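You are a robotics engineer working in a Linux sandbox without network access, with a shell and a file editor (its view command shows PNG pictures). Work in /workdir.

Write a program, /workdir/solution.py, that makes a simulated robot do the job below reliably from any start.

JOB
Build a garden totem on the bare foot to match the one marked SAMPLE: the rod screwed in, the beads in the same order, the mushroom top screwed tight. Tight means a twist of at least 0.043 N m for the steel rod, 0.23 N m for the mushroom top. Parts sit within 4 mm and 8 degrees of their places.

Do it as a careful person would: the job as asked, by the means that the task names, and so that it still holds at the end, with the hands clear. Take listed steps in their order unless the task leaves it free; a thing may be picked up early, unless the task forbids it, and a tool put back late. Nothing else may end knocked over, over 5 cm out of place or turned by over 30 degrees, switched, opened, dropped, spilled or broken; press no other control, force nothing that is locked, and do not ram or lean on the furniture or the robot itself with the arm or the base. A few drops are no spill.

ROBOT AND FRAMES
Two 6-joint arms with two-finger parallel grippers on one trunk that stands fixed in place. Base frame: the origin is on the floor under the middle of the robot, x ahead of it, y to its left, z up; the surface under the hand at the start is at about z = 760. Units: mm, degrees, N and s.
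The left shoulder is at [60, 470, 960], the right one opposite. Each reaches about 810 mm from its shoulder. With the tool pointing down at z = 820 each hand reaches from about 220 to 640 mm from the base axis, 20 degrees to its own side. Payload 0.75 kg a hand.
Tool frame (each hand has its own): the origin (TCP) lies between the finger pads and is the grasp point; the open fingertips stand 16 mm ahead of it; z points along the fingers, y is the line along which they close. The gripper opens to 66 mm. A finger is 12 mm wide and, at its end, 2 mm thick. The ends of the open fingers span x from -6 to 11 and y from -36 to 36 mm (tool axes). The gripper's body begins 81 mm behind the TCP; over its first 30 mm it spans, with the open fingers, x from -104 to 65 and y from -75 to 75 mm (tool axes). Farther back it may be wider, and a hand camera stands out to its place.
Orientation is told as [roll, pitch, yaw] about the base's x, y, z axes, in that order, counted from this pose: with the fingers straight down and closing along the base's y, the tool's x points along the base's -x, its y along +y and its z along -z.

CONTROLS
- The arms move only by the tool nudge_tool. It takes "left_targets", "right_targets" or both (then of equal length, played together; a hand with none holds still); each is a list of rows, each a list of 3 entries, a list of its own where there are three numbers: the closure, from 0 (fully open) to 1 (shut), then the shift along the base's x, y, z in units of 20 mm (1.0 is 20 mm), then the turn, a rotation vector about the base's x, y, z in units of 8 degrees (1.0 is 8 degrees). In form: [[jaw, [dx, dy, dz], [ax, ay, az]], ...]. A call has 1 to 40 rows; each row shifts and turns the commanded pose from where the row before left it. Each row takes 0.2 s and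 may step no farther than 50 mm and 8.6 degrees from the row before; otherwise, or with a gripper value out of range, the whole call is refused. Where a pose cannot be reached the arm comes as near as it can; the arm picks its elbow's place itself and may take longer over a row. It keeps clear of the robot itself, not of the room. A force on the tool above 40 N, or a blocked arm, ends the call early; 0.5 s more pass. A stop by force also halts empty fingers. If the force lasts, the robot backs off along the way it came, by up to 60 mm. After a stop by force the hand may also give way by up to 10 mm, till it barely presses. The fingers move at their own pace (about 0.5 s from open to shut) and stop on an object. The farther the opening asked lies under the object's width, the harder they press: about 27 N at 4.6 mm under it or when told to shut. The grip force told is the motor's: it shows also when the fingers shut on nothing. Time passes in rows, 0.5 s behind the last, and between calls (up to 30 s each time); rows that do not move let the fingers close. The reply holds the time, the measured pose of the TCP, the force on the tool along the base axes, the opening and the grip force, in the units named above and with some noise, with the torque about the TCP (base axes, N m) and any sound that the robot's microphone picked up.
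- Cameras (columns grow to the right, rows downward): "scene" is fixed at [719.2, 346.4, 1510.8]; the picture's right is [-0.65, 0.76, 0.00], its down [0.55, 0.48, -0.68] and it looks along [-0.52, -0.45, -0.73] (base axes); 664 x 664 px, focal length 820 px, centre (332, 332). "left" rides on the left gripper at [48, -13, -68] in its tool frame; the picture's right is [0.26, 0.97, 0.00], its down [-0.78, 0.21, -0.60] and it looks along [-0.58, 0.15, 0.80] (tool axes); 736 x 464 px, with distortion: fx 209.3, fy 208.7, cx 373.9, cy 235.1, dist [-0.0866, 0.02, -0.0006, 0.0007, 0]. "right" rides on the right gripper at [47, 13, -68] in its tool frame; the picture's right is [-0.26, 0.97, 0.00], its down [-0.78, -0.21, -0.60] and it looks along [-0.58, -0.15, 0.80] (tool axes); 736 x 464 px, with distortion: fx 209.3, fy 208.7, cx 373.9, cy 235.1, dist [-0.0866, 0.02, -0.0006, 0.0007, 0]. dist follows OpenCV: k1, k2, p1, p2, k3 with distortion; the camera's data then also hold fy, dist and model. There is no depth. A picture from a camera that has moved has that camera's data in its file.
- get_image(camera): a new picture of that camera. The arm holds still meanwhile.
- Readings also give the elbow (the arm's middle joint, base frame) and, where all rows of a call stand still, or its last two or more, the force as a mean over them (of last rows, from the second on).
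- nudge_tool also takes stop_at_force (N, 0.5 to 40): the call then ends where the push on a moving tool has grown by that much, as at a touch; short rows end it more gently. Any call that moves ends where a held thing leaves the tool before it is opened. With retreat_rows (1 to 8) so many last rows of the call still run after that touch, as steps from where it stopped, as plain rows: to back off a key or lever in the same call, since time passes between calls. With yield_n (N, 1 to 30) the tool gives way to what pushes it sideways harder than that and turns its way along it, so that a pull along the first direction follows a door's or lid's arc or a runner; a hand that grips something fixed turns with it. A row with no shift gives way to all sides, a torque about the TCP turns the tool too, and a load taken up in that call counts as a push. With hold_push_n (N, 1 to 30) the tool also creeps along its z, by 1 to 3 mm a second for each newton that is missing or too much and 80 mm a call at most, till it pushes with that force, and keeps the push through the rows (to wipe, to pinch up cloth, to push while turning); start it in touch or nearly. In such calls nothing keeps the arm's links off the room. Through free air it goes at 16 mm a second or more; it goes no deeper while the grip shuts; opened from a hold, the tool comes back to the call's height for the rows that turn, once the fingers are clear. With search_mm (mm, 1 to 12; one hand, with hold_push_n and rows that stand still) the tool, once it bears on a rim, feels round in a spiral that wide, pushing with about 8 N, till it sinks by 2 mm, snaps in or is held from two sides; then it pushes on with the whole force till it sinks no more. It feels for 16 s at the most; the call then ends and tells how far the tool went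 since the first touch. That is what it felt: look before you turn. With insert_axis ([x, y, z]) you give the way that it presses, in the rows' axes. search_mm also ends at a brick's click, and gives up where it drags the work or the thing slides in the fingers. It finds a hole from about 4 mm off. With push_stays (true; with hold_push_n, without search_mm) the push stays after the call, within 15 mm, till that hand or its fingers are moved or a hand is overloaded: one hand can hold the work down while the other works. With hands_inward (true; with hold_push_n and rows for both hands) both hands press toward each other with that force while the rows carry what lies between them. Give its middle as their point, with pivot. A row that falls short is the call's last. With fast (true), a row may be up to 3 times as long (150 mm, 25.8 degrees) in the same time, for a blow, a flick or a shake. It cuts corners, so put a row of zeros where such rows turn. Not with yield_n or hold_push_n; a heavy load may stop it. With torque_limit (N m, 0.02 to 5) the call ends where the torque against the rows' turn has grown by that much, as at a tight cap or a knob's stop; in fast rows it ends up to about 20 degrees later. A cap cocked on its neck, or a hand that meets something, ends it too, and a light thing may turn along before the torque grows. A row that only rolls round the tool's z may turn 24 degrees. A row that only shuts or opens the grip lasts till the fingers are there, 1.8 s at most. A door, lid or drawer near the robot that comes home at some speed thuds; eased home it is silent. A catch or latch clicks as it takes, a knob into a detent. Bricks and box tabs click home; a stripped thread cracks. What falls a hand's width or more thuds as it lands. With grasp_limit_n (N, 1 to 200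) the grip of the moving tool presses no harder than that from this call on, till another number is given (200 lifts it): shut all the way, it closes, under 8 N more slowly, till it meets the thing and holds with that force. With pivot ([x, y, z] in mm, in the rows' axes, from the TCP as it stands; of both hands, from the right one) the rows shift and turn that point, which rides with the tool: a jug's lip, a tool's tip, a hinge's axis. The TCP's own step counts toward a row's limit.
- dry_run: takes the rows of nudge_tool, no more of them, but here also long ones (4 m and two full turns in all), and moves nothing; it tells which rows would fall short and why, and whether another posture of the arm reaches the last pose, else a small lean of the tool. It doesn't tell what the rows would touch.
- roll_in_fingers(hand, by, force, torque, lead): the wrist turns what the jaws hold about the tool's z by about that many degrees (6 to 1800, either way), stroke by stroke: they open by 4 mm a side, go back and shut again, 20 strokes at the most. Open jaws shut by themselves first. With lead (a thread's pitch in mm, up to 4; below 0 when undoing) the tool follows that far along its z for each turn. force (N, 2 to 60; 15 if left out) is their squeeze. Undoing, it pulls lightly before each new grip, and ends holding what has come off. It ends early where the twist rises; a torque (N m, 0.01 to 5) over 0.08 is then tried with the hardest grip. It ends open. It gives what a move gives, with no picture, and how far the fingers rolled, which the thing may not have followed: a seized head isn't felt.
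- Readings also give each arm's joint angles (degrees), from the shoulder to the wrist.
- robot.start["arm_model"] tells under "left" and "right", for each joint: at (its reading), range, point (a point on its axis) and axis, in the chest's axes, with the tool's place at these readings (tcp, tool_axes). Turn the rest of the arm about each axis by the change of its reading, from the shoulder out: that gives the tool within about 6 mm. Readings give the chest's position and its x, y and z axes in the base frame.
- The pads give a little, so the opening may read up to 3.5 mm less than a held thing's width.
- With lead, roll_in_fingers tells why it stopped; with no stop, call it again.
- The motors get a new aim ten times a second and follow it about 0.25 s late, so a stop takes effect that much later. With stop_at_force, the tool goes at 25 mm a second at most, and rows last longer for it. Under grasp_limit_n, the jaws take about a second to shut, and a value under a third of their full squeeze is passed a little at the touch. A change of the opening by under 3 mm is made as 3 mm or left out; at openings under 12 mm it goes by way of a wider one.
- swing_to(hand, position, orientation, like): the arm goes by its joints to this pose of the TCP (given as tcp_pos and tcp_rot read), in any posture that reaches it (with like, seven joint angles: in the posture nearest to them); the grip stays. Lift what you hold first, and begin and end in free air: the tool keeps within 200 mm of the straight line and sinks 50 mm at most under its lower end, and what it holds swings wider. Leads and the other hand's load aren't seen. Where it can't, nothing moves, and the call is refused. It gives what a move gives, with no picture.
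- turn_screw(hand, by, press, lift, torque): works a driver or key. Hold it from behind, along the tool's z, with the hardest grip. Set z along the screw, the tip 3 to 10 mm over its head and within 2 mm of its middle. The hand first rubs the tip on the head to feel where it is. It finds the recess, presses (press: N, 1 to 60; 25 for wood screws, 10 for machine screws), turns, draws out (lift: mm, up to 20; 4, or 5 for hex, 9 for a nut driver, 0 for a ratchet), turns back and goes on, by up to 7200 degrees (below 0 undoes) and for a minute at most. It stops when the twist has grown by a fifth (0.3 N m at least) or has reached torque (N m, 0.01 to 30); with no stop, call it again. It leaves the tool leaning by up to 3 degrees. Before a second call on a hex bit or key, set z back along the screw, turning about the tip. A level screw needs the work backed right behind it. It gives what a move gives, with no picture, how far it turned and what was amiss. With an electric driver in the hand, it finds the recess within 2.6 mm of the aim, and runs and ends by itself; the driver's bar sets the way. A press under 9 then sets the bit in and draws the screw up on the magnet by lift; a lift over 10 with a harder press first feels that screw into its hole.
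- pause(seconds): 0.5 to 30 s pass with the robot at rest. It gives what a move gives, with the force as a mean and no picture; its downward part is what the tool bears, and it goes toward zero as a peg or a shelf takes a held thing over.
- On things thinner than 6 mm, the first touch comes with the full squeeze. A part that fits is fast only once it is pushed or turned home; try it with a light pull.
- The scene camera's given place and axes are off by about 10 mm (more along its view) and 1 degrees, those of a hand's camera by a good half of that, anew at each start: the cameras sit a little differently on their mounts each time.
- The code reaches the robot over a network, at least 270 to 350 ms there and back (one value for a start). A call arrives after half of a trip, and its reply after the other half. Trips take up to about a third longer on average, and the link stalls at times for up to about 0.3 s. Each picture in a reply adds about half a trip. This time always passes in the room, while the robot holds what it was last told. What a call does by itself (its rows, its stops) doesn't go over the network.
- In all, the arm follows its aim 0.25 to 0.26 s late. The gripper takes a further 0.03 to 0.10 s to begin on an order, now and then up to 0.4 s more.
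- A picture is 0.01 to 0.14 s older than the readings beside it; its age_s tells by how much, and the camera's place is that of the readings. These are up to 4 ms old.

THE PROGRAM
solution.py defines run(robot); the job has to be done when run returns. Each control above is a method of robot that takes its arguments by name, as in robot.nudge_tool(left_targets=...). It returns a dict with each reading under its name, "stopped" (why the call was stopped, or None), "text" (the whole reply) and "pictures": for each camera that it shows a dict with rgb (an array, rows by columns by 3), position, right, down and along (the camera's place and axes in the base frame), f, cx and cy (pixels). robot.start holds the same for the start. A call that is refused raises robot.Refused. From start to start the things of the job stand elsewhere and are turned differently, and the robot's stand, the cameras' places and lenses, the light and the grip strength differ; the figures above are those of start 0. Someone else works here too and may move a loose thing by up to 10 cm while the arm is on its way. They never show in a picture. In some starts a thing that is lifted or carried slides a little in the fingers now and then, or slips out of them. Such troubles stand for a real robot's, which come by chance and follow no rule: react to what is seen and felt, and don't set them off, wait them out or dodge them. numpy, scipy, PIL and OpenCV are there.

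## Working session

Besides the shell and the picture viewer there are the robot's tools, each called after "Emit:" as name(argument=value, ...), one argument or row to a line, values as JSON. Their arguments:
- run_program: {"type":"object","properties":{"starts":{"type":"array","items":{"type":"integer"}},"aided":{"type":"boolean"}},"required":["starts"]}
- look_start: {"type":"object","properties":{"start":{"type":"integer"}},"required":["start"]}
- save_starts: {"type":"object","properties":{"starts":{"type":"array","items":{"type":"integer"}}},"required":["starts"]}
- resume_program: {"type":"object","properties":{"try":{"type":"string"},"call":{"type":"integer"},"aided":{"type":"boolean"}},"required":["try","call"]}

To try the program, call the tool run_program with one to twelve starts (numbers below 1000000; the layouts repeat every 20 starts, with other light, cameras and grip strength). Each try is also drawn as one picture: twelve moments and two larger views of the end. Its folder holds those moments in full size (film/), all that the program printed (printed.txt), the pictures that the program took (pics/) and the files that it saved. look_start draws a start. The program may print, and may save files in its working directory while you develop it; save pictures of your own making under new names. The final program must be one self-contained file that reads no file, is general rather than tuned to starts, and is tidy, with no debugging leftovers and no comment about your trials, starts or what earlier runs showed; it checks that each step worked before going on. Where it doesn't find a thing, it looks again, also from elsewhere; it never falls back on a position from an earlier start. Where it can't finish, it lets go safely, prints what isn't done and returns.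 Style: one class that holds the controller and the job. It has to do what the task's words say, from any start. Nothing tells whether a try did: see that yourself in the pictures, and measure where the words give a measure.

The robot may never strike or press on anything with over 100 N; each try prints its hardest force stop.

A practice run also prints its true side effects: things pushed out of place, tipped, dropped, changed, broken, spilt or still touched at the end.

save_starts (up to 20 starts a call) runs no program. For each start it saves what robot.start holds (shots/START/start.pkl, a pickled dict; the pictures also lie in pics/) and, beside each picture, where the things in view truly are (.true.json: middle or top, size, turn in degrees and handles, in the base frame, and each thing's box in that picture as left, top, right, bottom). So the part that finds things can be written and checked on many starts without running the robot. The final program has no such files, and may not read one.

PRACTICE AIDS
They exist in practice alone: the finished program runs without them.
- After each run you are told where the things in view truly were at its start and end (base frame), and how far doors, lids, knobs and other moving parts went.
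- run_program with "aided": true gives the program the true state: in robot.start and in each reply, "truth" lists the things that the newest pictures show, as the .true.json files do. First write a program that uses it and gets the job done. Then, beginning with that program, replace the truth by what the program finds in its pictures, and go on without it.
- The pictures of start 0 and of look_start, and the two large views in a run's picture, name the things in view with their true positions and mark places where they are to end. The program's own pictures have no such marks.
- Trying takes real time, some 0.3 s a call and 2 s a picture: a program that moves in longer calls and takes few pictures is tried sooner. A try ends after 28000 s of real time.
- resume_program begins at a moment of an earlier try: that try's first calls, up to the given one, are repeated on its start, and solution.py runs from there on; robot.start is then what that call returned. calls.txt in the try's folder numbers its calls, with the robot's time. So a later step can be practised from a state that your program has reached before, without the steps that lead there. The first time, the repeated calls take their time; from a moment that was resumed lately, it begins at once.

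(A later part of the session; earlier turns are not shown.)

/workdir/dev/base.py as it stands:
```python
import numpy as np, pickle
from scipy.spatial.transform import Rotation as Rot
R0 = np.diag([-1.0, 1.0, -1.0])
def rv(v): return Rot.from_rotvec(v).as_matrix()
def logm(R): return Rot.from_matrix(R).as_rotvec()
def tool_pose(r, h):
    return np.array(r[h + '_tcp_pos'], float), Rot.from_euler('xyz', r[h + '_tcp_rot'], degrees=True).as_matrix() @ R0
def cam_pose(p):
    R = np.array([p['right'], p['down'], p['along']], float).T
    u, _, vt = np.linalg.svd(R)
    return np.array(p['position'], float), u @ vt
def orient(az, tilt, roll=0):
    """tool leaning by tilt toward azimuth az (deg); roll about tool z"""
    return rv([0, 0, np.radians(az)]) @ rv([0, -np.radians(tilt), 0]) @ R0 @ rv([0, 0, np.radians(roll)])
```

View /workdir/pics/h.png

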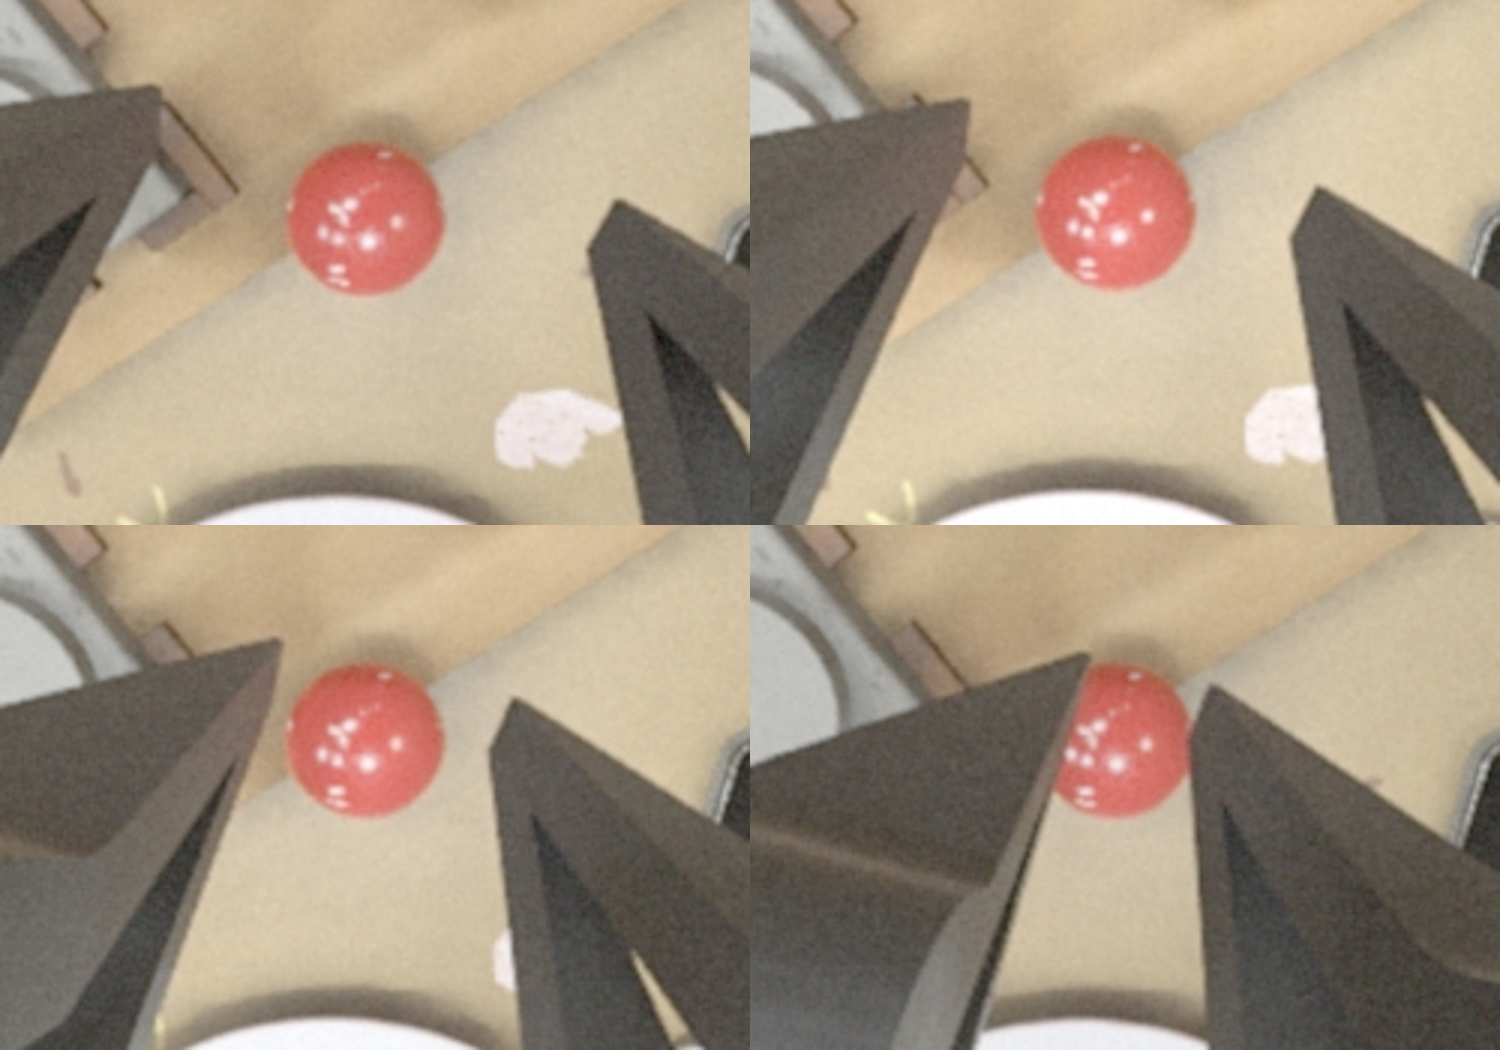

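```bash
cd /workdir; cat > dev/v0.py <<'EOF'
import numpy as np, cv2, pickle, json
from types import SimpleNamespace as NS
from scipy.spatial import ConvexHull
from scipy.optimize import least_squares
from base import *
def camera(p):
    c, R = cam_pose(p)
    return NS(c=c, R=R, f=np.array([p['f'], p.get('fy', p['f'])]), mid=np.array([p['cx'], p['cy']]), dist=np.array(p.get('dist', [0] * 5), float), rgb=p['rgb'].astype(np.float32))
def lens(cam, Q):
    z = np.maximum(Q[..., 2], 1e-3)
    x, y = Q[..., 0] / z, Q[..., 1] / z
    k1, k2, p1, p2, k3 = cam.dist
    r = np.minimum(x * x + y * y, 25.0)
    g = 1 + r * (k1 + r * (k2 + r * k3))
    return np.stack([x * g + 2 * p1 * x * y + p2 * (r + 2 * x * x), y * g + p1 * (r + 2 * y * y) + 2 * p2 * x * y], -1) * cam.f + cam.mid + OFF
OFF = -0.5
def project(cam, P): return lens(cam, (P - cam.c) @ cam.R)
def rays(cam, px):
    t = (np.asarray(px, float) - cam.mid - OFF) / cam.f
    q = t.copy()
    k1, k2, p1, p2, k3 = cam.dist
    for _ in range(8 if k1 else 0):
        r = (q * q).sum(-1, keepdims=True)
        e = (lens(cam, np.concatenate([q, np.ones_like(r)], -1)) - cam.mid - OFF) / cam.f - t
        q = q - e / (1 + r * (3 * k1 + 5 * k2 * r))
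    d = np.concatenate([q, np.ones_like(q[..., :1])], -1) @ cam.R.T
    return d / np.linalg.norm(d, axis=-1, keepdims=True)
def moved(cam, x):
    n = NS(**vars(cam)); n.c = cam.c + x[:3]; n.R = rv(x[3:6]) @ cam.R
    return n
def solid(points, paint, bias=0.0, use=True):
    pts = np.asarray(points, float); h = ConvexHull(pts)
    i, k = np.nonzero(h.neighbors > np.arange(len(h.neighbors))[:, None])
    ends = np.stack([h.simplices[i, (k + 1) % 3], h.simplices[i, (k + 2) % 3]], 1)
    return NS(pts=pts, planes=h.equations, walls=np.unique(h.equations.round(5), axis=0), ends=ends, sides=np.stack([i, h.neighbors[i, k]], 1), paint=paint, bias=bias, use=use, mid=pts.mean(0), rad=np.linalg.norm(pts - pts.mean(0), axis=1).max())
def cast(solids, eye, d):
    best = np.full(len(d), np.inf); who = np.full(len(d), -1); nz = np.ones(len(d))
    for n, s in enumerate(solids):
        o = s.mid - eye
        k = np.nonzero(o @ o - np.maximum(d @ o, 0) ** 2 < s.rad ** 2)[0]
        if not len(k): continue
        den = d[k] @ s.walls[:, :3].T; num = -(s.walls[:, :3] @ eye + s.walls[:, 3])
        t = num / np.where(np.abs(den) < 1e-9, 1e-9, den)
        tin = np.where(den < 0, t, -np.inf); j = tin.argmax(1); a = tin.max(1); b = np.where(den >= 0, t, np.inf).min(1)
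        ok = (a < b) & (a > 0) & (a - s.bias < best[k])
        best[k[ok]] = a[ok] - s.bias; who[k[ok]] = n; nz[k[ok]] = s.walls[j[ok], 2]
    return who, best, nz
def outline(solids, cam, gap=3.0):
    out = []
    H, W = cam.rgb.shape[:2]
    for n, s in enumerate(solids):
        if not s.use: continue
        front = s.planes[:, :3] @ cam.c + s.planes[:, 3] > 0
        e = s.ends[front[s.sides[:, 0]] != front[s.sides[:, 1]]]
        if not len(e): continue
        a, b = s.pts[e[:, 0]], s.pts[e[:, 1]]
        near = np.maximum(np.linalg.norm((a + b) / 2 - cam.c, axis=1), 30)
        L = np.cumsum(np.r_[0, np.linalg.norm(np.cross(b - a, (a + b) / 2 - cam.c), axis=1) / near ** 2 * cam.f[0] / gap])
        u = np.arange(0.5, L[-1]); k = np.searchsorted(L, u) - 1; t = ((u - L[k]) / (L[k + 1] - L[k]))[:, None]
        P = a[k] + t * (b - a)[k]
        N = np.cross((b - a)[k], P - cam.c); N /= np.linalg.norm(N, axis=1, keepdims=True)
        N *= np.sign(((P - s.mid) * N).sum(1))[:, None]
        T = (b - a)[k]; T = T / np.linalg.norm(T, axis=1, keepdims=True)
        out.append(np.c_[P, N, T, np.full(len(P), n), e[k], t])
    A = np.concatenate(out)
    px = project(cam, A[:, :3])
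    ok = ((A[:, :3] - cam.c) @ cam.R[:, 2] > 10) & (px[:, 0] > 3) & (px[:, 0] < W - 4) & (px[:, 1] > 3) & (px[:, 1] < H - 4)
    A, px = A[ok], px[ok]
    t = project(cam, A[:, :3] + 0.05 * A[:, 6:9]) - px; t /= np.linalg.norm(t, axis=1, keepdims=True)
    n = np.c_[t[:, 1], -t[:, 0]]; n *= np.sign(((project(cam, A[:, :3] + 0.05 * A[:, 3:6]) - px) * n).sum(1))[:, None]
    wi, _, zi = cast(solids, cam.c, rays(cam, px - 0.8 * n)); wo, _, zo = cast(solids, cam.c, rays(cam, px + 0.8 * n)); wo2, _, _ = cast(solids, cam.c, rays(cam, px + 2.5 * n))
    ok = (wi == A[:, 9]) & (wo != wi) & (wo == wo2)
    return NS(P=A[ok, :3], px=px[ok], n=n[ok], wi=wi[ok], wo=wo[ok], zi=zi[ok], zo=zo[ok], e=A[ok, 10:12].astype(int), t=A[ok, 12])
def box(x0, x1, y0, y1, z0, z1): return np.array([[x, y, z] for x in (x0, x1) for y in (y0, y1) for z in (z0, z1)], float)
def lathe(prof, n=36, at=(0, 0, 0)):
    a = np.arange(n) * 2 * np.pi / n; k = 2 / (1 + np.cos(np.pi / n))
    return np.array([[r * k * np.cos(t), r * k * np.sin(t), z] for r, z in prof for t in a]) + at
def rbox(h, z1, r, at=(0, 0, 0)):
    return np.array([[sx * (h - r + r * np.cos(e) * np.cos(a)), sy * (h - r + r * np.cos(e) * np.sin(a)), z] for sx in (-1, 1) for sy in (-1, 1) for a in np.radians([0, 45, 90]) for e, z in [(0, 0), (0, z1 - r), (0.785, z1 - 0.293 * r), (1.3, z1)]]) + at
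def sample(img, px): 
    return cv2.remap(img, px[..., 0].astype(np.float32).reshape(len(px), -1), px[..., 1].astype(np.float32).reshape(len(px), -1), cv2.INTER_LINEAR, borderMode=cv2.BORDER_REPLICATE).reshape(px.shape[:-1] + (-1,))
def draw(cam, pts, box=None, k=3, col=(255, 0, 255), img=None):
    im = np.clip(cam.rgb, 0, 255).astype(np.uint8)
    x0, y0, x1, y1 = box or (0, 0, im.shape[1], im.shape[0])
    im = cv2.resize(im[y0:y1, x0:x1], None, fx=k, fy=k, interpolation=cv2.INTER_CUBIC) if img is None else img
    for p in pts: cv2.circle(im, (int(((p[0] - x0 + .5) * k - .5) * 16), int(((p[1] - y0 + .5) * k - .5) * 16)), 16, col, -1, cv2.LINE_AA, 4)
    return im
def save(name, im): cv2.imwrite('/workdir/pics/' + name + '.png', im[..., ::-1])
G = dict(bh=40, bz=18, br=2.5, dr=31, hr=4.4, hz=28.5, co=52, ci=41, cz=8, cx=15, cy=15, hh=12, hH=30, lx0=-46, lx1=-18, ly0=-228, ly1=-142, hx=-10, hy=-85, sx=32, sy=-185, x0=-140, x1=80, y0=-235, y1=235, dz=30)
def board_pts(g):
    g = NS(**g)
    o = [(box(-400, 500, -500, 500, -20, -10), 'paper', 0, False), (box(g.x0, g.x1, g.y0, g.y1, -10, 0), 'wood', 0, True), (box(g.lx0, g.lx1, g.ly0, g.ly1, 0, 0.3), 'white', 0, True),
         (rbox(g.bh, g.bz, g.br), 'stone', 0, True), (lathe([(g.dr, g.bz), (g.dr, g.dz - .2)]), 'stone', 0, True), (lathe([(g.dr, g.dz - .2), (g.dr, g.dz)]), 'stone', 0.5, True), (lathe([(g.hr, g.hz - .1), (g.hr, g.hz)], 20), 'hole', 5, True),
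         (rbox(g.bh, g.bz, g.br, (g.sx, g.sy, 0)), 'stone', 0, True), (lathe([(g.dr, g.bz), (g.dr, g.dz)], at=(g.sx, g.sy, 0)), 'stone', 0, True),
         (box(g.hx - g.hh, g.hx + g.hh, g.hy - g.hh, g.hy + g.hh, 0, g.hH), 'brown', 0, True),
         (lathe([(25, 30), (26, 65), (25, 180), (12, 192)], 16, at=(g.sx, g.sy, 0)), 'any', 0, False), (lathe([(5, 30), (5, 144)], 8, at=(g.hx, g.hy, 0)), 'any', 0, False)]
    for sx in (-1, 1):
        for sy in (-1, 1):
            o.append((box(g.cx, g.co, g.ci, g.co, 0, g.cz) * [sx, sy, 1], 'brown', 0, True))
            o.append((box(g.ci, g.co, g.cy, g.ci, 0, g.cz) * [sx, sy, 1], 'brown', 0, True))
    return o
def to_board(cam, truth):
    f = [t for t in truth if 'foot' in t['name']][0]
    B = rv([0, 0, np.radians(f['yaw'] + 90)]); o = np.array(f['centre']) - [0, 0, 15]
    n = NS(**vars(cam)); n.c = B.T @ (cam.c - o); n.R = B.T @ cam.R
    things = [NS(name=t['name'], p=B.T @ (np.array(t['centre']) - o), box=t.get('box'), size=t['size'], tilt=t['tilt']) for t in truth]
    return n, things, o, B
EOF
cat > dev/t1.py <<'EOF'
from v0 import *
np.set_printoptions(precision=2,suppress=True,linewidth=200)
S=[solid(*a) for a in board_pts(G)]
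ims=[]; cams={}
for s in range(20):
    d=pickle.load(open(f'../shots/{s}/start.pkl','rb'))
    tr=json.load(open(f'../shots/{s}/pics/000_scene.true.json'))['things']
    cam,th,o,B=to_board(camera(d['pictures']['scene']),tr)
    th=[t for t in th if ('bead' in t.name or 'mush' in t.name) and t.box]
    P=np.array([t.p for t in th]); px=np.array([[(t.box[0]+t.box[2])/2-.5,(t.box[1]+t.box[3])/2-.5] for t in th])
    r=least_squares(lambda x:np.r_[(project(moved(cam,x),P)-px).ravel()/1.0,x[:3]/15,x[3:]/0.017],np.zeros(6),loss='soft_l1')
    print(s,r.x[:3],np.degrees(r.x[3:]),np.abs(r.fun[:-6]).max().round(1))
    cams[s]=moved(cam,r.x)
for s in (16,9):
    cam=cams[s]; e=outline(S,cam); m=project(cam,np.array([0,-70,0.])).astype(int)
    ims.append(draw(cam,e.px,(m[0]-210,min(664,m[1]+110)-220,m[0]+190,min(664,m[1]+110)),3))
save('h',np.vstack(ims))
pickle.dump({s:(c.c,c.R) for s,c in cams.items()},open('scene0.pkl','wb'))
EOF
cd dev; python3 t1.py
```

```text
0 [-8.47 -0.32 -4.68] [0.07 0.37 1.36] 0.5
1 [-1.64  5.31 -3.93] [ 0.7  -0.23  0.05] 3.0
2 [ 1.71  0.49 -5.52] [-0.53  0.26 -0.16] 0.4
3 [-1.54  1.56 -9.49] [-0.54  0.29  0.02] 0.7
4 [-0.33  1.92  9.61] [-0.48  0.32  0.45] 0.4
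5 [15.9   1.82  1.09] [0.18 0.14 0.43] 2.0
6 [-4.11  1.31 -2.57] [ 0.35  0.21 -0.2 ] 0.2
7 [-7.98  3.1   2.04] [-0.54  0.27 -0.44] 0.5
8 [  1.02 -10.75   3.31] [-0.46  0.33 -0.78] 0.6
9 [9.23 6.37 6.96] [-0.58  0.46 -0.43] 6.7
10 [-8.72 -7.91 -8.99] [ 0.63  0.52 -0.02] 0.4
11 [2.33 4.29 0.25] [ 0.24  0.45 -0.37] 3.9
12 [-0.31 -6.54 -2.1 ] [-0.43 -0.29  0.53] 0.5
13 [ -7.32  10.02 -13.  ] [ 0.16 -0.08  0.14] 0.7
14 [ 6.24 -4.91  5.12] [ 0.54 -0.33 -0.06] 0.4
15 [15.99 -2.94  9.11] [-0.96  0.34  0.44] 0.4
16 [ -9.24 -16.72   7.11] [-0.51 -0.62  1.  ] 1.0
17 [ 3.65 -7.89 -0.38] [1.16 0.08 0.72] 0.6
18 [11.86 -3.58 -6.26] [ 0.17 -0.18  0.19] 0.6
19 [13.36  1.89 15.51] [-0.1  -0.55  0.59] 0.4
```

View /workdir/pics/h.png

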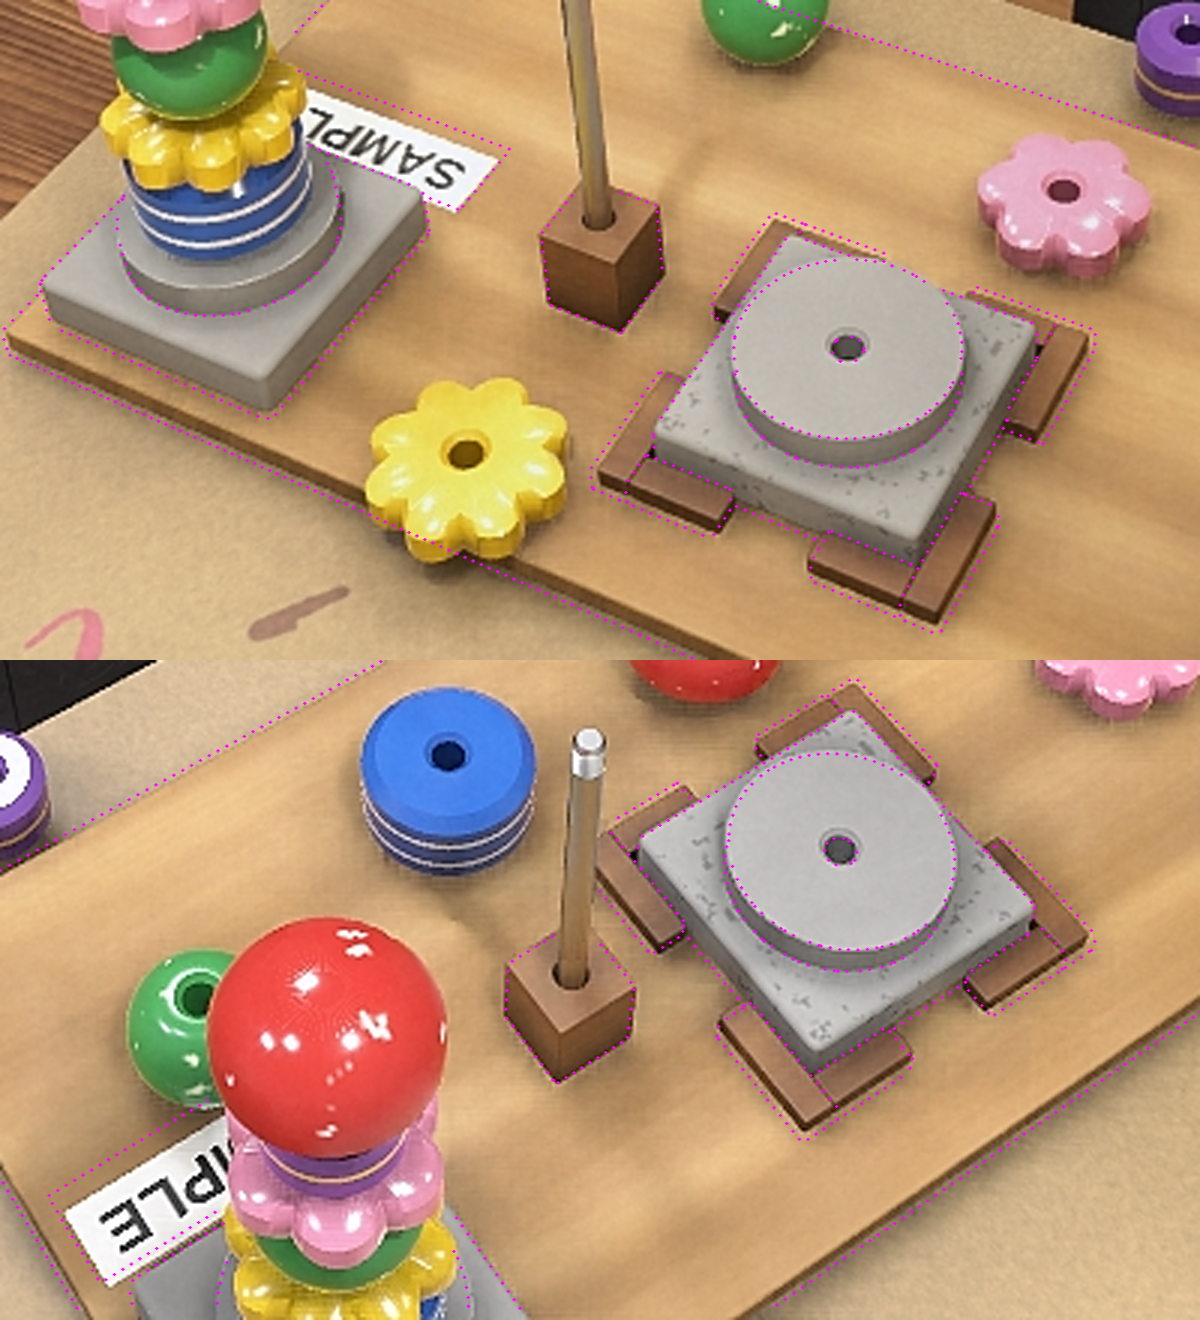

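```bash
cd /workdir/dev; cat > t2.py <<'EOF'
from v0 import *
np.set_printoptions(precision=2,suppress=True,linewidth=220)
S=[solid(*a) for a in board_pts(G)]
cs=pickle.load(open('scene0.pkl','rb'))
rows={}
for s in range(20):
    d=pickle.load(open(f'../shots/{s}/start.pkl','rb'))
    tr=json.load(open(f'../shots/{s}/pics/000_scene.true.json'))['things']
    cam,th,o,B=to_board(camera(d['pictures']['scene']),tr); cam.c,cam.R=cs[s]
    px=np.stack(np.meshgrid(np.arange(0,664,2),np.arange(200,664,2)),-1).reshape(-1,2)
    D=rays(cam,px); w,t,nz=cast(S,cam.c,D); col=cam.rgb[px[:,1],px[:,0]]
    X=cam.c+D*t[:,None]
    paint=np.array([x.paint for x in S]+['none'])[w]
    paint[(paint=='paper')&((X[:,0]>140)|(X[:,0]<-100)|(np.abs(X[:,1])>280))]='none'
    for m in ('paper','wood','white','stone','brown','hole'):
        for nm,k in (('top',nz>0.9),('side',nz<0.2)):
            c=col[(paint==m)&k]
            if len(c)>3: rows.setdefault(m+nm,{})[s]=np.median(c,0)
    for t in th:
        if t.box and ('bead' in t.name or 'mush' in t.name):
            x0,y0,x1,y1=t.box; q=((px[:,0]-(x0+x1)/2)/(x1-x0))**2+((px[:,1]-(y0+y1)/2)/(y1-y0))**2<0.2
            rows.setdefault(t.name,{})[s]=np.median(col[q],0)
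ref=rows['stonetop']
print(np.array(list(ref.values())).astype(int).T)
for k,v in rows.items():
    a=np.array([v[s]/ref[s] for s in v])
    print(k,len(a),'rel',np.median(a,0),a.min(0),a.max(0))
EOF
python3 t2.py
```

```text
[[168 164 174 171 186 134 141 181 179 187 209 176 154 189 196 193 184 146 238 142]
 [174 163 175 166 184 136 145 181 177 185 193 182 144 190 186 188 178 147 225 141]
 [168 156 168 153 171 130 141 169 160 183 184 175 130 178 168 176 168 139 200 140]]
papertop 20 rel [1.13 0.99 0.79] [1.03 0.89 0.67] [1.24 1.1  0.89]
woodtop 20 rel [1.13 0.91 0.65] [1.07 0.87 0.6 ] [1.21 0.99 0.7 ]
woodside 20 rel [0.62 0.48 0.31] [0.52 0.38 0.23] [0.79 0.68 0.49]
whitetop 19 rel [1.29 1.32 1.35] [1.05 1.05 1.04] [1.67 1.67 1.64]
whiteside 6 rel [1.18 1.16 1.17] [0.89 0.74 0.56] [1.31 1.31 1.25]
stonetop 20 rel [1. 1. 1.] [1. 1. 1.] [1. 1. 1.]
stoneside 20 rel [0.57 0.54 0.5 ] [0.5  0.46 0.41] [0.67 0.64 0.59]
browntop 20 rel [0.85 0.66 0.54] [0.79 0.59 0.44] [0.93 0.75 0.64]
brownside 20 rel [0.54 0.36 0.21] [0.39 0.24 0.13] [0.65 0.44 0.29]
holetop 20 rel [0.4  0.41 0.4 ] [0.34 0.33 0.3 ] [0.48 0.48 0.47]
blue bead 20 rel [0.38 0.66 1.15] [0.31 0.53 0.97] [0.52 0.75 1.28]
yellow bead 20 rel [1.4  1.25 0.45] [1.07 1.13 0.31] [1.68 1.46 0.69]
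green bead 20 rel [0.41 0.83 0.45] [0.37 0.71 0.4 ] [0.61 0.89 0.53]
pink bead 20 rel [1.36 0.93 1.12] [1.07 0.72 0.86] [1.56 1.09 1.3 ]
purple bead 20 rel [0.72 0.48 0.95] [0.55 0.35 0.63] [0.85 0.75 1.09]
mushroom top 20 rel [1.16 0.36 0.32] [1.   0.33 0.29] [1.25 0.62 0.6 ]
```

```bash
cd /workdir/dev; cat > v1.py <<'EOF'
from v0 import *
PAINT = {'paper': (1.13, .99, .79), 'wood': (1.13, .91, .65), 'white': (1.3, 1.32, 1.35), 'stone': (1, 1, 1), 'brown': (.85, .66, .54), 'hole': (.35, .35, .35), 'any': (1, 1, 1), 'finger': (.2, .2, .2)}
SIDE = np.array([.58, .54, .46])
def tone(c):
    l = np.log(np.maximum(c, 0) + 0.08)
    return np.stack([l.mean(-1), l[..., 0] - l[..., 2], l[..., 1] - (l[..., 0] + l[..., 2]) / 2], -1)
def colours(S, who, nz):
    base = np.array([PAINT[s.paint] for s in S] + [(1, 1, 1)], float)[who]
    k = np.clip(nz, 0, 1)[:, None]
    return base * (k + (1 - k) * SIDE)
def like(c, a):
    return np.exp(-0.5 * (((tone(c) - tone(a)) / [0.35, 0.2, 0.08]) ** 2).sum(-1))
def white(cam, S):
    H, W = cam.rgb.shape[:2]
    px = np.stack(np.meshgrid(np.arange(4, W, 8), np.arange(4, H, 8)), -1).reshape(-1, 2)
    w, t, nz = cast(S, cam.c, rays(cam, px)); c = cam.rgb[px[:, 1], px[:, 0]]
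    k = (w == 1) & (c[:, 0] > 90) & (c[:, 0] > 1.3 * c[:, 2]) & (c[:, 0] < 1.6 * c[:, 1])
    return np.median(c[k], 0) / PAINT['wood']
def scan(cam, S, e, reach):
    known = np.array([s.paint != 'any' for s in S] + [False])
    a, b = colours(S, e.wi, e.zi), colours(S, e.wo, e.zo)
    s = np.arange(-reach - 2, reach + 2.01, 0.5); t = e.n[:, ::-1] * [1, -1]
    prof = sum(sample(cam.rgb, e.px[:, None] + s[None, :, None] * e.n[:, None] + k * t[:, None]) for k in (-1, 0, 1)) / 3 / cam.white
    d = b - a; d = d - 0.7 * d.mean(1, keepdims=True); d /= np.linalg.norm(d, axis=1, keepdims=True) + 1e-6
    d = d - 0.5 * d.mean(1, keepdims=True)
    v = (prof * d[:, None]).sum(-1); g = (v[:, 2:] - v[:, :-2])
    g = (g[:, :-2] + 2 * g[:, 1:-1] + g[:, 2:]) / 4
    lo, mid, hi = g[:, 1:-3], g[:, 2:-2], g[:, 3:-1]
    off = s[4:-4] + 0.25 * np.clip((lo - hi) / np.minimum(lo + hi - 2 * mid, -1e-9), -1, 1)
    m = np.sqrt(like(prof[:, :-8], a[:, None]) * like(prof[:, 8:], b[:, None]))
    sc = np.where((mid >= lo) & (mid > hi), np.clip(mid / 0.03, 0, 1) * m, 0) * (known[e.wo] * (np.abs(a - b).max(1) > 0.08))[:, None]
    k = np.argsort(-sc, 1)[:, :4]
    return np.take_along_axis(off, k, 1), np.take_along_axis(sc, k, 1)
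def choose(off, sc, pred, sig):
    r = off - pred[:, None]; w = sc / (1 + (r / sig) ** 2) ** 2
    k = w.argmax(1)[:, None]
    return np.take_along_axis(r, k, 1)[:, 0], np.take_along_axis(w, k, 1)[:, 0]
def solve(fun, off, sc, x, x0, sd, sigs):
    for sig in sigs:
        p = fun(x); J = np.stack([(fun(x + h) - p) for h in np.diag(sd * 1e-3)], 1) * 1e3
        r, w = choose(off, sc, p, sig); w = w / max(sig, 1.0) ** 2
        A = J.T @ (J * w[:, None]) + np.eye(len(x))
        x = x + sd * np.linalg.solve(A, J.T @ (w * r) - (x - x0) / sd)
    r, w = choose(off, sc, fun(x), 1.0)
    return x, r, w, sd[:, None] * np.linalg.inv(A) * sd
def coarse(cam, S, reach=30):
    e = outline(S, cam, 4); best = (-1,)
    known = np.array([s.paint != 'any' for s in S] + [False])[e.wo]
    a, b = colours(S, e.wi, e.zi), colours(S, e.wo, e.zo)
    k = known & (np.abs(a - b).max(1) > 0.2)
    P, n, a, b = e.P[k], e.n[k], tone(a[k]), tone(b[k])
    T = tone(cv2.GaussianBlur(cam.rgb, (0, 0), 1.5) / cam.white).astype(np.float32)
    rng = np.random.default_rng(0); sd = np.r_[[8] * 3, [0.06] * 3]; X = rng.normal(size=(1500, 6)) * sd
    for it in range(6):
        Q = np.einsum('nki,nij->nkj', P[None] - cam.c - X[:, None, :3], rv(X[:, 3:]) @ cam.R)
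        px = lens(cam, Q); ci, co = sample(T, px - 3 * n), sample(T, px + 3 * n)
        f = lambda c, a: np.exp(-0.25 * (((c - a) / [0.35, 0.2, 0.08]) ** 2).sum(-1))
        sc = (f(ci, a) * f(co, b) - f(ci, b) * f(co, a)).mean(1) - 0.002 * ((X / sd) ** 2).sum(1)
        E = X[np.argsort(-sc)[:25]]
        X = np.r_[E, E[rng.integers(0, 12, 400)] + rng.multivariate_normal(np.zeros(6), np.cov(E.T) * 0.4 + np.diag((sd * 0.05) ** 2), 400)]
    return E[0]
def fit_cam(cam, S, x=None, sd=np.r_[[12] * 3, [0.05] * 3]):
    x = np.zeros(6) if x is None else x
    for reach, sigs in ((8, (4, 3, 2, 1.5)), (3, (1.2, 0.8, 0.6, 0.6))):
        c = moved(cam, x); e = outline(S, c); off, sc = scan(c, S, e, reach)
        x, r, w, C = solve(lambda x: ((project(moved(cam, x), e.P) - e.px) * e.n).sum(1), off, sc, x, np.zeros(6), sd, sigs)
    return x, e, r, w, C
EOF
cat > t3.py <<'EOF'
from v1 import *
import time
np.set_printoptions(precision=2,suppress=True,linewidth=220)
S=[solid(*a) for a in board_pts(G)]
L=pickle.load(open('../runs/003_start2/log.pkl','rb'))
tr=L[0][2]['truth']; views=[]
for i,(n,kw,r) in enumerate(L):
    if 'left_tcp_pos' in r: last=r
    if n=='get_image' and 'left' in r['pictures']:
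        t0=time.time()
        cam,_,_,_=to_board(camera(r['pictures']['left']),tr); cam.white=white(cam,S)
        x0=coarse(cam,S); x,e,res,w,C=fit_cam(cam,S,x0)
        p,R=tool_pose(last,'left'); sd=np.sqrt(np.diag(C))
        print(i,x[:3],np.degrees(x[3:]),'tool',R.T@x[:3],R.T@np.degrees(x[3:]),'sd',sd[:3].max().round(2),np.degrees(sd[3:]).max().round(2),len(w),w.mean().round(2),np.sqrt((w*res**2).sum()/w.sum()).round(2),cam.white.round(0),round(time.time()-t0,1))
        views.append((moved(cam,x),i))
        if i in (9,15):
            c=moved(cam,x); im=draw(c,project(c,e.P[w>0.3]),(0,0,736,250),2,(0,255,0)); im=draw(c,project(c,e.P[w<=0.3]),(0,0,736,250),2,img=im)
            ims=[im] if i==9 else ims+[im]
save('h',np.vstack(ims))
pickle.dump(views,open('views0.pkl','wb'))
EOF
python3 t3.py
```

```text
2 [ 7.48  1.36 -4.72] [1.19 0.87 1.91] tool [-7.54  1.33  4.63] [-1.16  0.89 -1.92] sd 1.45 0.27 533 0.38 0.41 [167. 168. 158.] 0.3
6 [ 4.23  1.89 -4.39] [1.08 0.15 1.97] tool [-4.24  1.88  4.39] [-1.07  0.16 -1.97] sd 1.49 0.27 551 0.36 0.44 [158. 157. 148.] 0.2
9 [ 4.01  0.54 -4.08] [1.38 0.13 1.9 ] tool [-3.98  0.57  4.11] [-1.39  0.12 -1.9 ] sd 0.77 0.21 642 0.26 0.49 [147. 145. 132.] 0.3
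12 [ 2.72  0.55 -3.24] [1.18 0.77 1.91] tool [-1.55  2.35  3.2 ] [-0.28  1.35 -1.93] sd 0.71 0.18 683 0.32 0.41 [160. 159. 149.] 0.3
15 [ 5.88 -1.32 -4.89] [0.27 1.69 1.11] tool [-2.1   3.3   6.71] [ 0.35  1.36 -1.47] sd 0.52 0.15 643 0.31 0.5 [165. 166. 158.] 0.3
18 [ 4.89 -2.33 -3.9 ] [0.56 1.57 1.48] tool [-2.46  1.9   5.91] [-0.12  1.48 -1.66] sd 0.35 0.12 667 0.27 0.49 [165. 167. 159.] 0.3
21 [-0.95 -3.14 -2.09] [0.64 2.6  0.83] tool [-1.68 -0.86  3.41] [ 1.84  0.59 -2.03] sd 0.28 0.1 698 0.29 0.46 [127. 125. 118.] 0.3
24 [11.71  2.1  -2.57] [ 0.32 -0.05  2.01] tool [-8.86  2.2   8.05] [-1.28 -0.05 -1.58] sd 0.24 0.1 569 0.34 0.43 [146. 145. 134.] 0.3
27 [ 4.47 -0.78 -3.79] [0.56 1.5  1.43] tool [-1.28  2.97  4.94] [ 0.03  1.38 -1.65] sd 0.58 0.17 551 0.35 0.46 [161. 160. 154.] 0.2
30 [ 1.07 -3.97 -2.09] [0.79 1.86 1.3 ] tool [-0.82 -1.67  4.22] [-0.39  1.77 -1.56] sd 1.46 0.29 331 0.39 0.44 [142. 141. 135.] 0.2
33 [ 2.53 -0.99 -2.2 ] [1.38 1.08 2.03] tool [-2.7   1.35  1.76] [ 0.27  1.7  -2.06] sd 0.7 0.16 618 0.23 0.42 [152. 152. 142.] 0.2
36 [-0.65  3.85 -3.5 ] [1.53 0.8  2.17] tool [ 1.49 -3.16  3.91] [ 1.97  0.27 -1.93] sd 0.58 0.17 628 0.26 0.5 [135. 133. 126.] 0.2
39 [ 2.86 -0.6  -2.65] [1.37 1.11 2.02] tool [-2.7   1.88  2.19] [ 0.33  1.72 -2.03] sd 0.7 0.16 618 0.23 0.42 [140. 138. 129.] 0.2
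42 [ 7.37 -0.19 -1.3 ] [1.49 2.44 2.15] tool [-4.97  5.58  0.4 ] [ 1.28  2.66 -2.03] sd 1.18 0.31 628 0.15 0.48 [153. 152. 143.] 0.3
44 [ 1.29  0.97 -1.85] [1.11 0.77 2.24] tool [-0.38  1.64  1.79] [ 0.25  1.3  -2.26] sd 0.82 0.2 608 0.19 0.48 [143. 143. 135.] 0.2
46 [ 2.61 -0.68 -2.52] [1.39 1.08 2.05] tool [-2.58  1.62  2.09] [ 0.29  1.72 -2.06] sd 0.57 0.14 616 0.22 0.42 [134. 133. 125.] 0.2
48 [ 2.61 -0.72 -2.39] [1.4  1.07 2.06] tool [-2.58  1.59  1.96] [ 0.27  1.72 -2.08] sd 0.49 0.12 617 0.27 0.43 [157. 156. 148.] 0.2
50 [ 2.92 -0.47 -2.65] [1.37 1.16 2.07] tool [-2.64  1.99  2.21] [ 0.35  1.76 -2.07] sd 0.45 0.11 617 0.3 0.45 [153. 153. 145.] 0.3
```

View /workdir/pics/h.png

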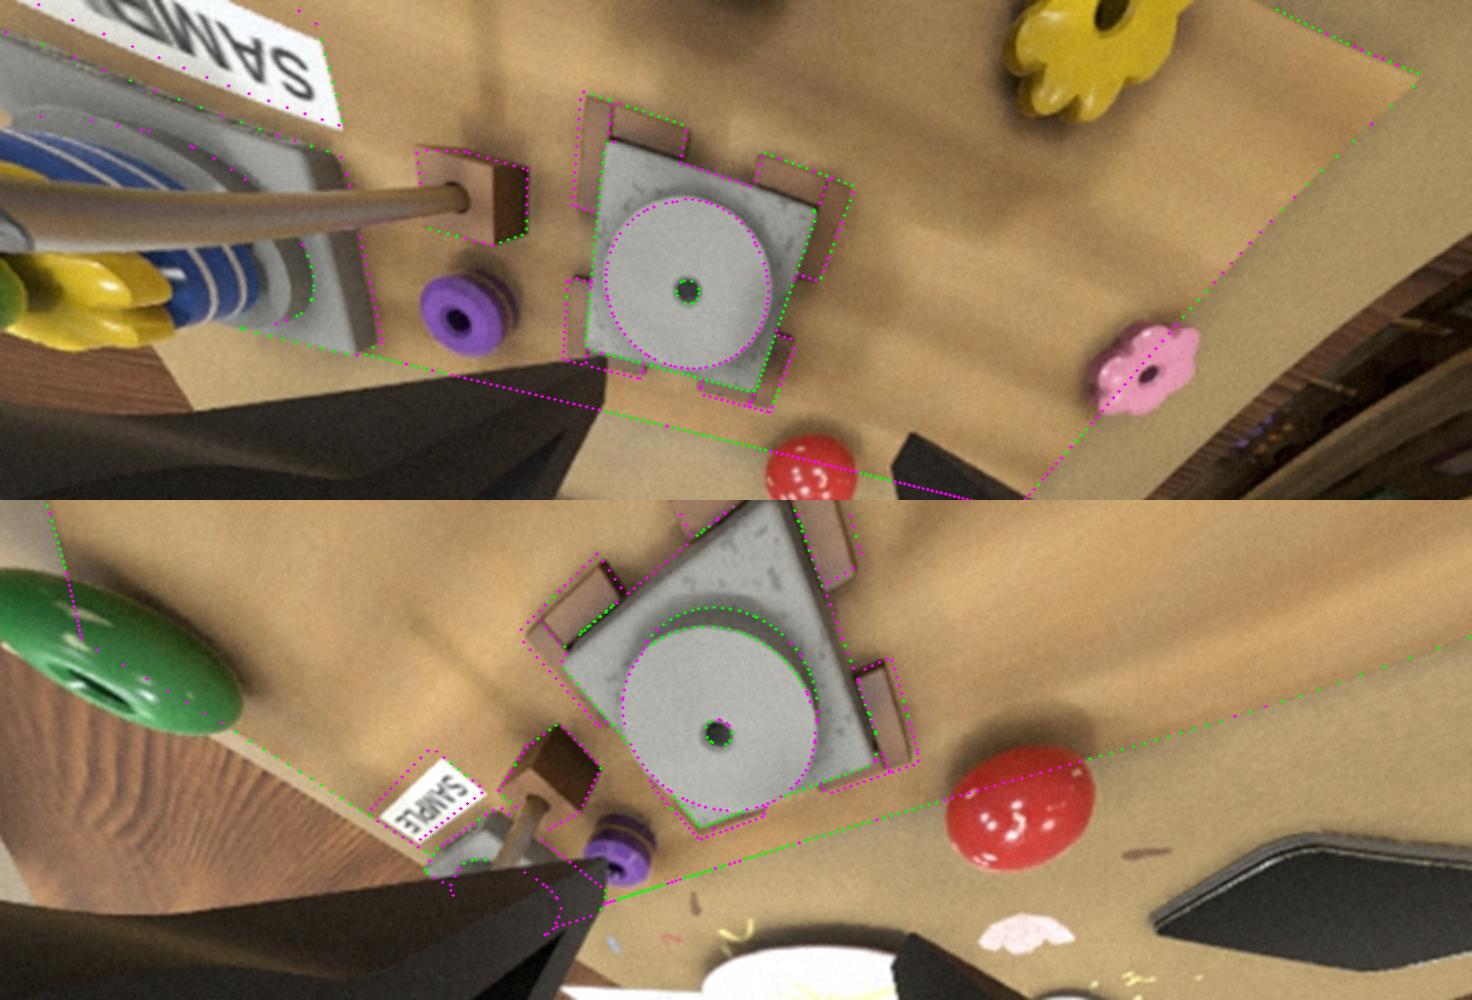

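```bash
cd /workdir/dev; cat > t4.py <<'EOF'
from v1 import *
import v0
np.set_printoptions(precision=2,suppress=True,linewidth=220)
g=dict(G); g.update(co=51,lx0=-43,lx1=-19,ly0=-225,ly1=-145)
views=[c for c,i in pickle.load(open('views0.pkl','rb')) if i<40]
cs=pickle.load(open('scene0.pkl','rb'))
S=[solid(*a) for a in board_pts(g)]
for s in range(20):
    d=pickle.load(open(f'../shots/{s}/start.pkl','rb'))
    tr=json.load(open(f'../shots/{s}/pics/000_scene.true.json'))['things']
    cam,th,o,B=to_board(camera(d['pictures']['scene']),tr); cam.c,cam.R=cs[s]; cam.white=white(cam,S)
    views.append(cam)
    for h in ('left','right'):
        cam,_,_,_=to_board(camera(d['pictures'][h]),tr)
        if (s,h) in [(6,'left')] or s in (13,19): continue
        cam.white=white(cam,S); x,e,r,w,C=fit_cam(cam,S,coarse(cam,S)); print(s,h,x[:3],np.degrees(x[3:]),w.mean().round(2),end=' | ' if h=='left' else '\n')
        if w.mean()>0.2: views.append(moved(cam,x))
keys=[k for k in g if k not in ('y0','y1','hx','hy','sx','sy','x0','x1')]+['x0','x1','y0','y1','hx','hy','sx','sy']
tight=('y0','y1','x0','x1','hx','hy','sx','sy','dz')
for it in range(4):
    S=[solid(*a) for a in board_pts(g)]
    D=[[b[0]-a[0] for a,b in zip(board_pts(g),board_pts(dict(g,**{k:g[k]+1})))] for k in keys]
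    A=np.diag([1/(0.05 if k in tight else 2)**2 for k in keys]+[1/1.]*2+[1/0.01**2]*1); b=np.zeros(len(A)); ws=[]
    for j,cam in enumerate(views):
        x,e,r,w,C=fit_cam(cam,S); cam=views[j]=moved(cam,x); ws.append(w.mean())
        p0=project(cam,e.P); f=lambda px:((px-p0)*e.n).sum(1)
        Jc=np.stack([f(project(moved(cam,h),e.P))/1e-5 for h in np.eye(6)*1e-5],1)
        Jg=np.stack([f(project(cam,e.P+1e-3*np.array([d[i][a]*(1-t)+d[i][b_]*t for i,(a,b_),t in zip(e.wi,e.e,e.t)])))/1e-3 for d in D]+[e.n[:,0],e.n[:,1],((p0-cam.mid)*e.n).sum(1)*(cam.f[0]<300)],1)
        sw=np.sqrt(w)[:,None]; Q,_=np.linalg.qr(Jc*sw); Jg=Jg*sw; Jg-=Q@(Q.T@Jg)
        A+=Jg.T@Jg; b+=Jg.T@(r*sw[:,0])
    dx=np.linalg.solve(A,b)
    for k,d in zip(keys,dx):
        if k not in tight: g[k]=round(float(g[k]+d),2)
    print(np.mean(ws),dx[-11:])
print(g)
pickle.dump(views,open('views1.pkl','wb'))
EOF
python3 t4.py
```

```text
0 left [-2.3  -3.63  4.64] [ 0.48 -0.32 -0.92] 0.42 | 0 right [-5.42  6.91  5.6 ] [ 2.92  1.01 -2.45] 0.44
1 left [ 8.09 -1.77 -4.32] [ 0.11 -0.32  6.47] 0.4 | 1 right [ 4.06 -5.11 -5.52] [-0.61 -1.42  0.85] 0.27
2 left [ 7.75  2.44 -5.71] [1.03 0.6  2.02] 0.48 | 2 right [ 7.73  2.22 11.45] [-0.2   2.46 -3.72] 0.36
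3 left [-0.67  0.99 13.19] [-0.12  0.69 -0.74] 0.46 | 3 right [ 6.32 -0.8  -7.56] [-1.23 -0.03  0.73] 0.31
4 left [-2.91  3.63  2.74] [-0.73  0.72 -0.32] 0.35 | 4 right [ 0.76 -1.02  2.97] [-1.84  1.02  1.13] 0.31
5 left [ 7.32  4.41 -0.24] [ 0.53  1.71 -0.91] 0.27 | 5 right [-0.96  1.45  3.76] [-0.99 -0.16 -1.15] 0.34
6 right [ 2.33 -0.45 -4.57] [-0.47 -0.53 -3.61] 0.45
7 left [ 2.66  2.96 -5.66] [ 0.17 -0.17  0.16] 0.41 | 7 right [-2.99 -3.89  2.3 ] [ 1.49 -1.58  0.73] 0.35
8 left [3.53 3.44 2.18] [-2.7   2.45  2.98] 0.36 | 8 right [-7.37  2.68  7.84] [2.38 1.04 2.97] 0.4
9 left [ 5.4  -0.56  1.17] [-2.28  0.89 -1.79] 0.34 | 9 right [-5.39  1.46  4.36] [ 1.05 -0.8  -0.86] 0.3
10 left [ 3.15  1.54 -3.11] [ 1.35  0.07 -1.38] 0.31 | 10 right [ 3.77 -8.7  -4.83] [1.48 2.81 2.55] 0.36
11 left [-5.53  0.36  3.84] [-0.25  0.33 -2.39] 0.36 | 11 right [-8.09 -4.21  3.69] [ 2.61  2.72 -0.34] 0.4
12 left [  9.3    8.4  -12.94] [0.15 0.53 1.53] 0.39 | 12 right [-3.41  1.2   0.9 ] [-0.26 -0.43  0.45] 0.29
14 left [ 0.69  5.96 -4.17] [ 2.63 -0.54 -7.23] 0.38 | 14 right [-0.17 -0.39 -2.35] [-0.09 -1.08 -2.11] 0.32
15 left [-1.28  8.9   5.7 ] [-1.06  1.24  0.65] 0.39 | 15 right [-0.52  8.06  2.32] [ 1.36  0.85 -2.29] 0.39
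16 left [-4.08 -1.71 -5.04] [ 1.36 -3.53 -6.21] 0.41 | 16 right [ 6.56 -2.97 -9.63] [-0.33 -1.06 -2.46] 0.27
17 left [ 5.83 -5.31 -3.93] [ 1.25 -3.14 -0.28] 0.37 | 17 right [ 0.95 -4.29  0.44] [ 1.36 -1.73  0.97] 0.28
18 left [-4.74 -2.01  2.73] [ 2.18 -2.28  1.13] 0.43 | 18 right [ 4.82 -2.73 -0.79] [-0.01 -0.55 -0.26] 0.37
0.37671243765813883 [-0.08 -0.21  0.06  0.04  0.02 -0.03  0.04 -0.03 -0.54  0.77  0.  ]
0.43131069813918044 [-0.1  -0.27  0.07  0.05  0.01 -0.03  0.05 -0.06 -0.49  0.82  0.  ]
0.4536518715957245 [-0.11 -0.29  0.07  0.05  0.01 -0.02  0.05 -0.07 -0.46  0.71  0.  ]
0.45891668915563183 [-0.11 -0.3   0.06  0.05  0.01 -0.02  0.05 -0.08 -0.46  0.7   0.  ]
{'bh': 39.64, 'bz': 18.18, 'br': 2.39, 'dr': 32.03, 'hr': 4.37, 'hz': 28.29, 'co': 51.02, 'ci': 41.48, 'cz': 6.31, 'cx': 13.15, 'cy': 13.23, 'hh': 12.65, 'hH': 29.81, 'lx0': -40.35, 'lx1': -15.87, 'ly0': -228.02, 'ly1': -142.38, 'hx': -10, 'hy': -85, 'sx': 32, 'sy': -185, 'x0': -140, 'x1': 80, 'y0': -235, 'y1': 235, 'dz': 30}
```

```bash
cd /workdir/dev; cat > t5.py <<'EOF'
from v1 import *
np.set_printoptions(precision=2,suppress=True,linewidth=220)
L=pickle.load(open('../runs/003_start2/log.pkl','rb'))
def in_tool(i):
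    cam=camera(L[i][2]['pictures']['left']); r=L[i-1][2]; p,R=tool_pose(r,'left')
    cam.c=R.T@(cam.c-p); cam.R=R.T@cam.R
    return cam,r['left_grip_width']
V=[in_tool(i) for i in (39,42,44,46)]
Z=lambda p:(np.array(p)+.5)/3-.5+[250,150]
A=[((160,89),(619,199)),((218,101),(568,186)),((282,115),(514,173)),((340,128),(462,160))]
B=[((161,145),(587,245)),((217,157),(541,238)),(None,(490,223)),(None,(438,212))]
for Q in (A,B):
    def f(x):
        return np.concatenate([project(c,np.array([x[0],x[1]+s*(w/2+x[3]),x[2]]))-Z(q) for (c,w),qq in zip(V,Q) for s,q in zip((-1,1),qq) if q])
    r=least_squares(f,[0,0,16,0]); print(r.x,np.abs(r.fun).max())
# far points on the edges, cut with the inner faces
for (c,w),pts in zip(V[:1],[[(-1,(0,455)),(1,(645,523)),(1,(748,280)),(-1,(0,106))]]):
    for s,q in pts:
        d=rays(c,Z(q)); y=s*w/2-1.0; print(s,q,c.c+d*(y-c.c[1])/d[1])
c,w=V[2]
for s,q in [(-1,(165,523)),(1,(523,523)),(-1,(100,325))]:
    d=rays(c,Z(q)); y=s*w/2-1.0; print(s,q,c.c+d*(y-c.c[1])/d[1])
print(c.c)
EOF
python3 t5.py
```

```text
[10.03  1.17 10.77  0.32] 0.8827484470896252
[ 1.43  1.28 10.19 -0.49] 1.320964039721332
-1 (0, 455) [ -8.82 -33.95 -33.78]
1 (645, 523) [ -6.09  31.95 -32.26]
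1 (748, 280) [ 20.45  31.95 -21.91]
-1 (0, 106) [ 23.75 -33.95 -26.88]
-1 (165, 523) [ -6.45 -17.55 -38.91]
1 (523, 523) [ -3.84  15.55 -35.4 ]
-1 (100, 325) [ 33.03 -17.55 -54.36]
[ 47.1  -13.01 -67.62]
```

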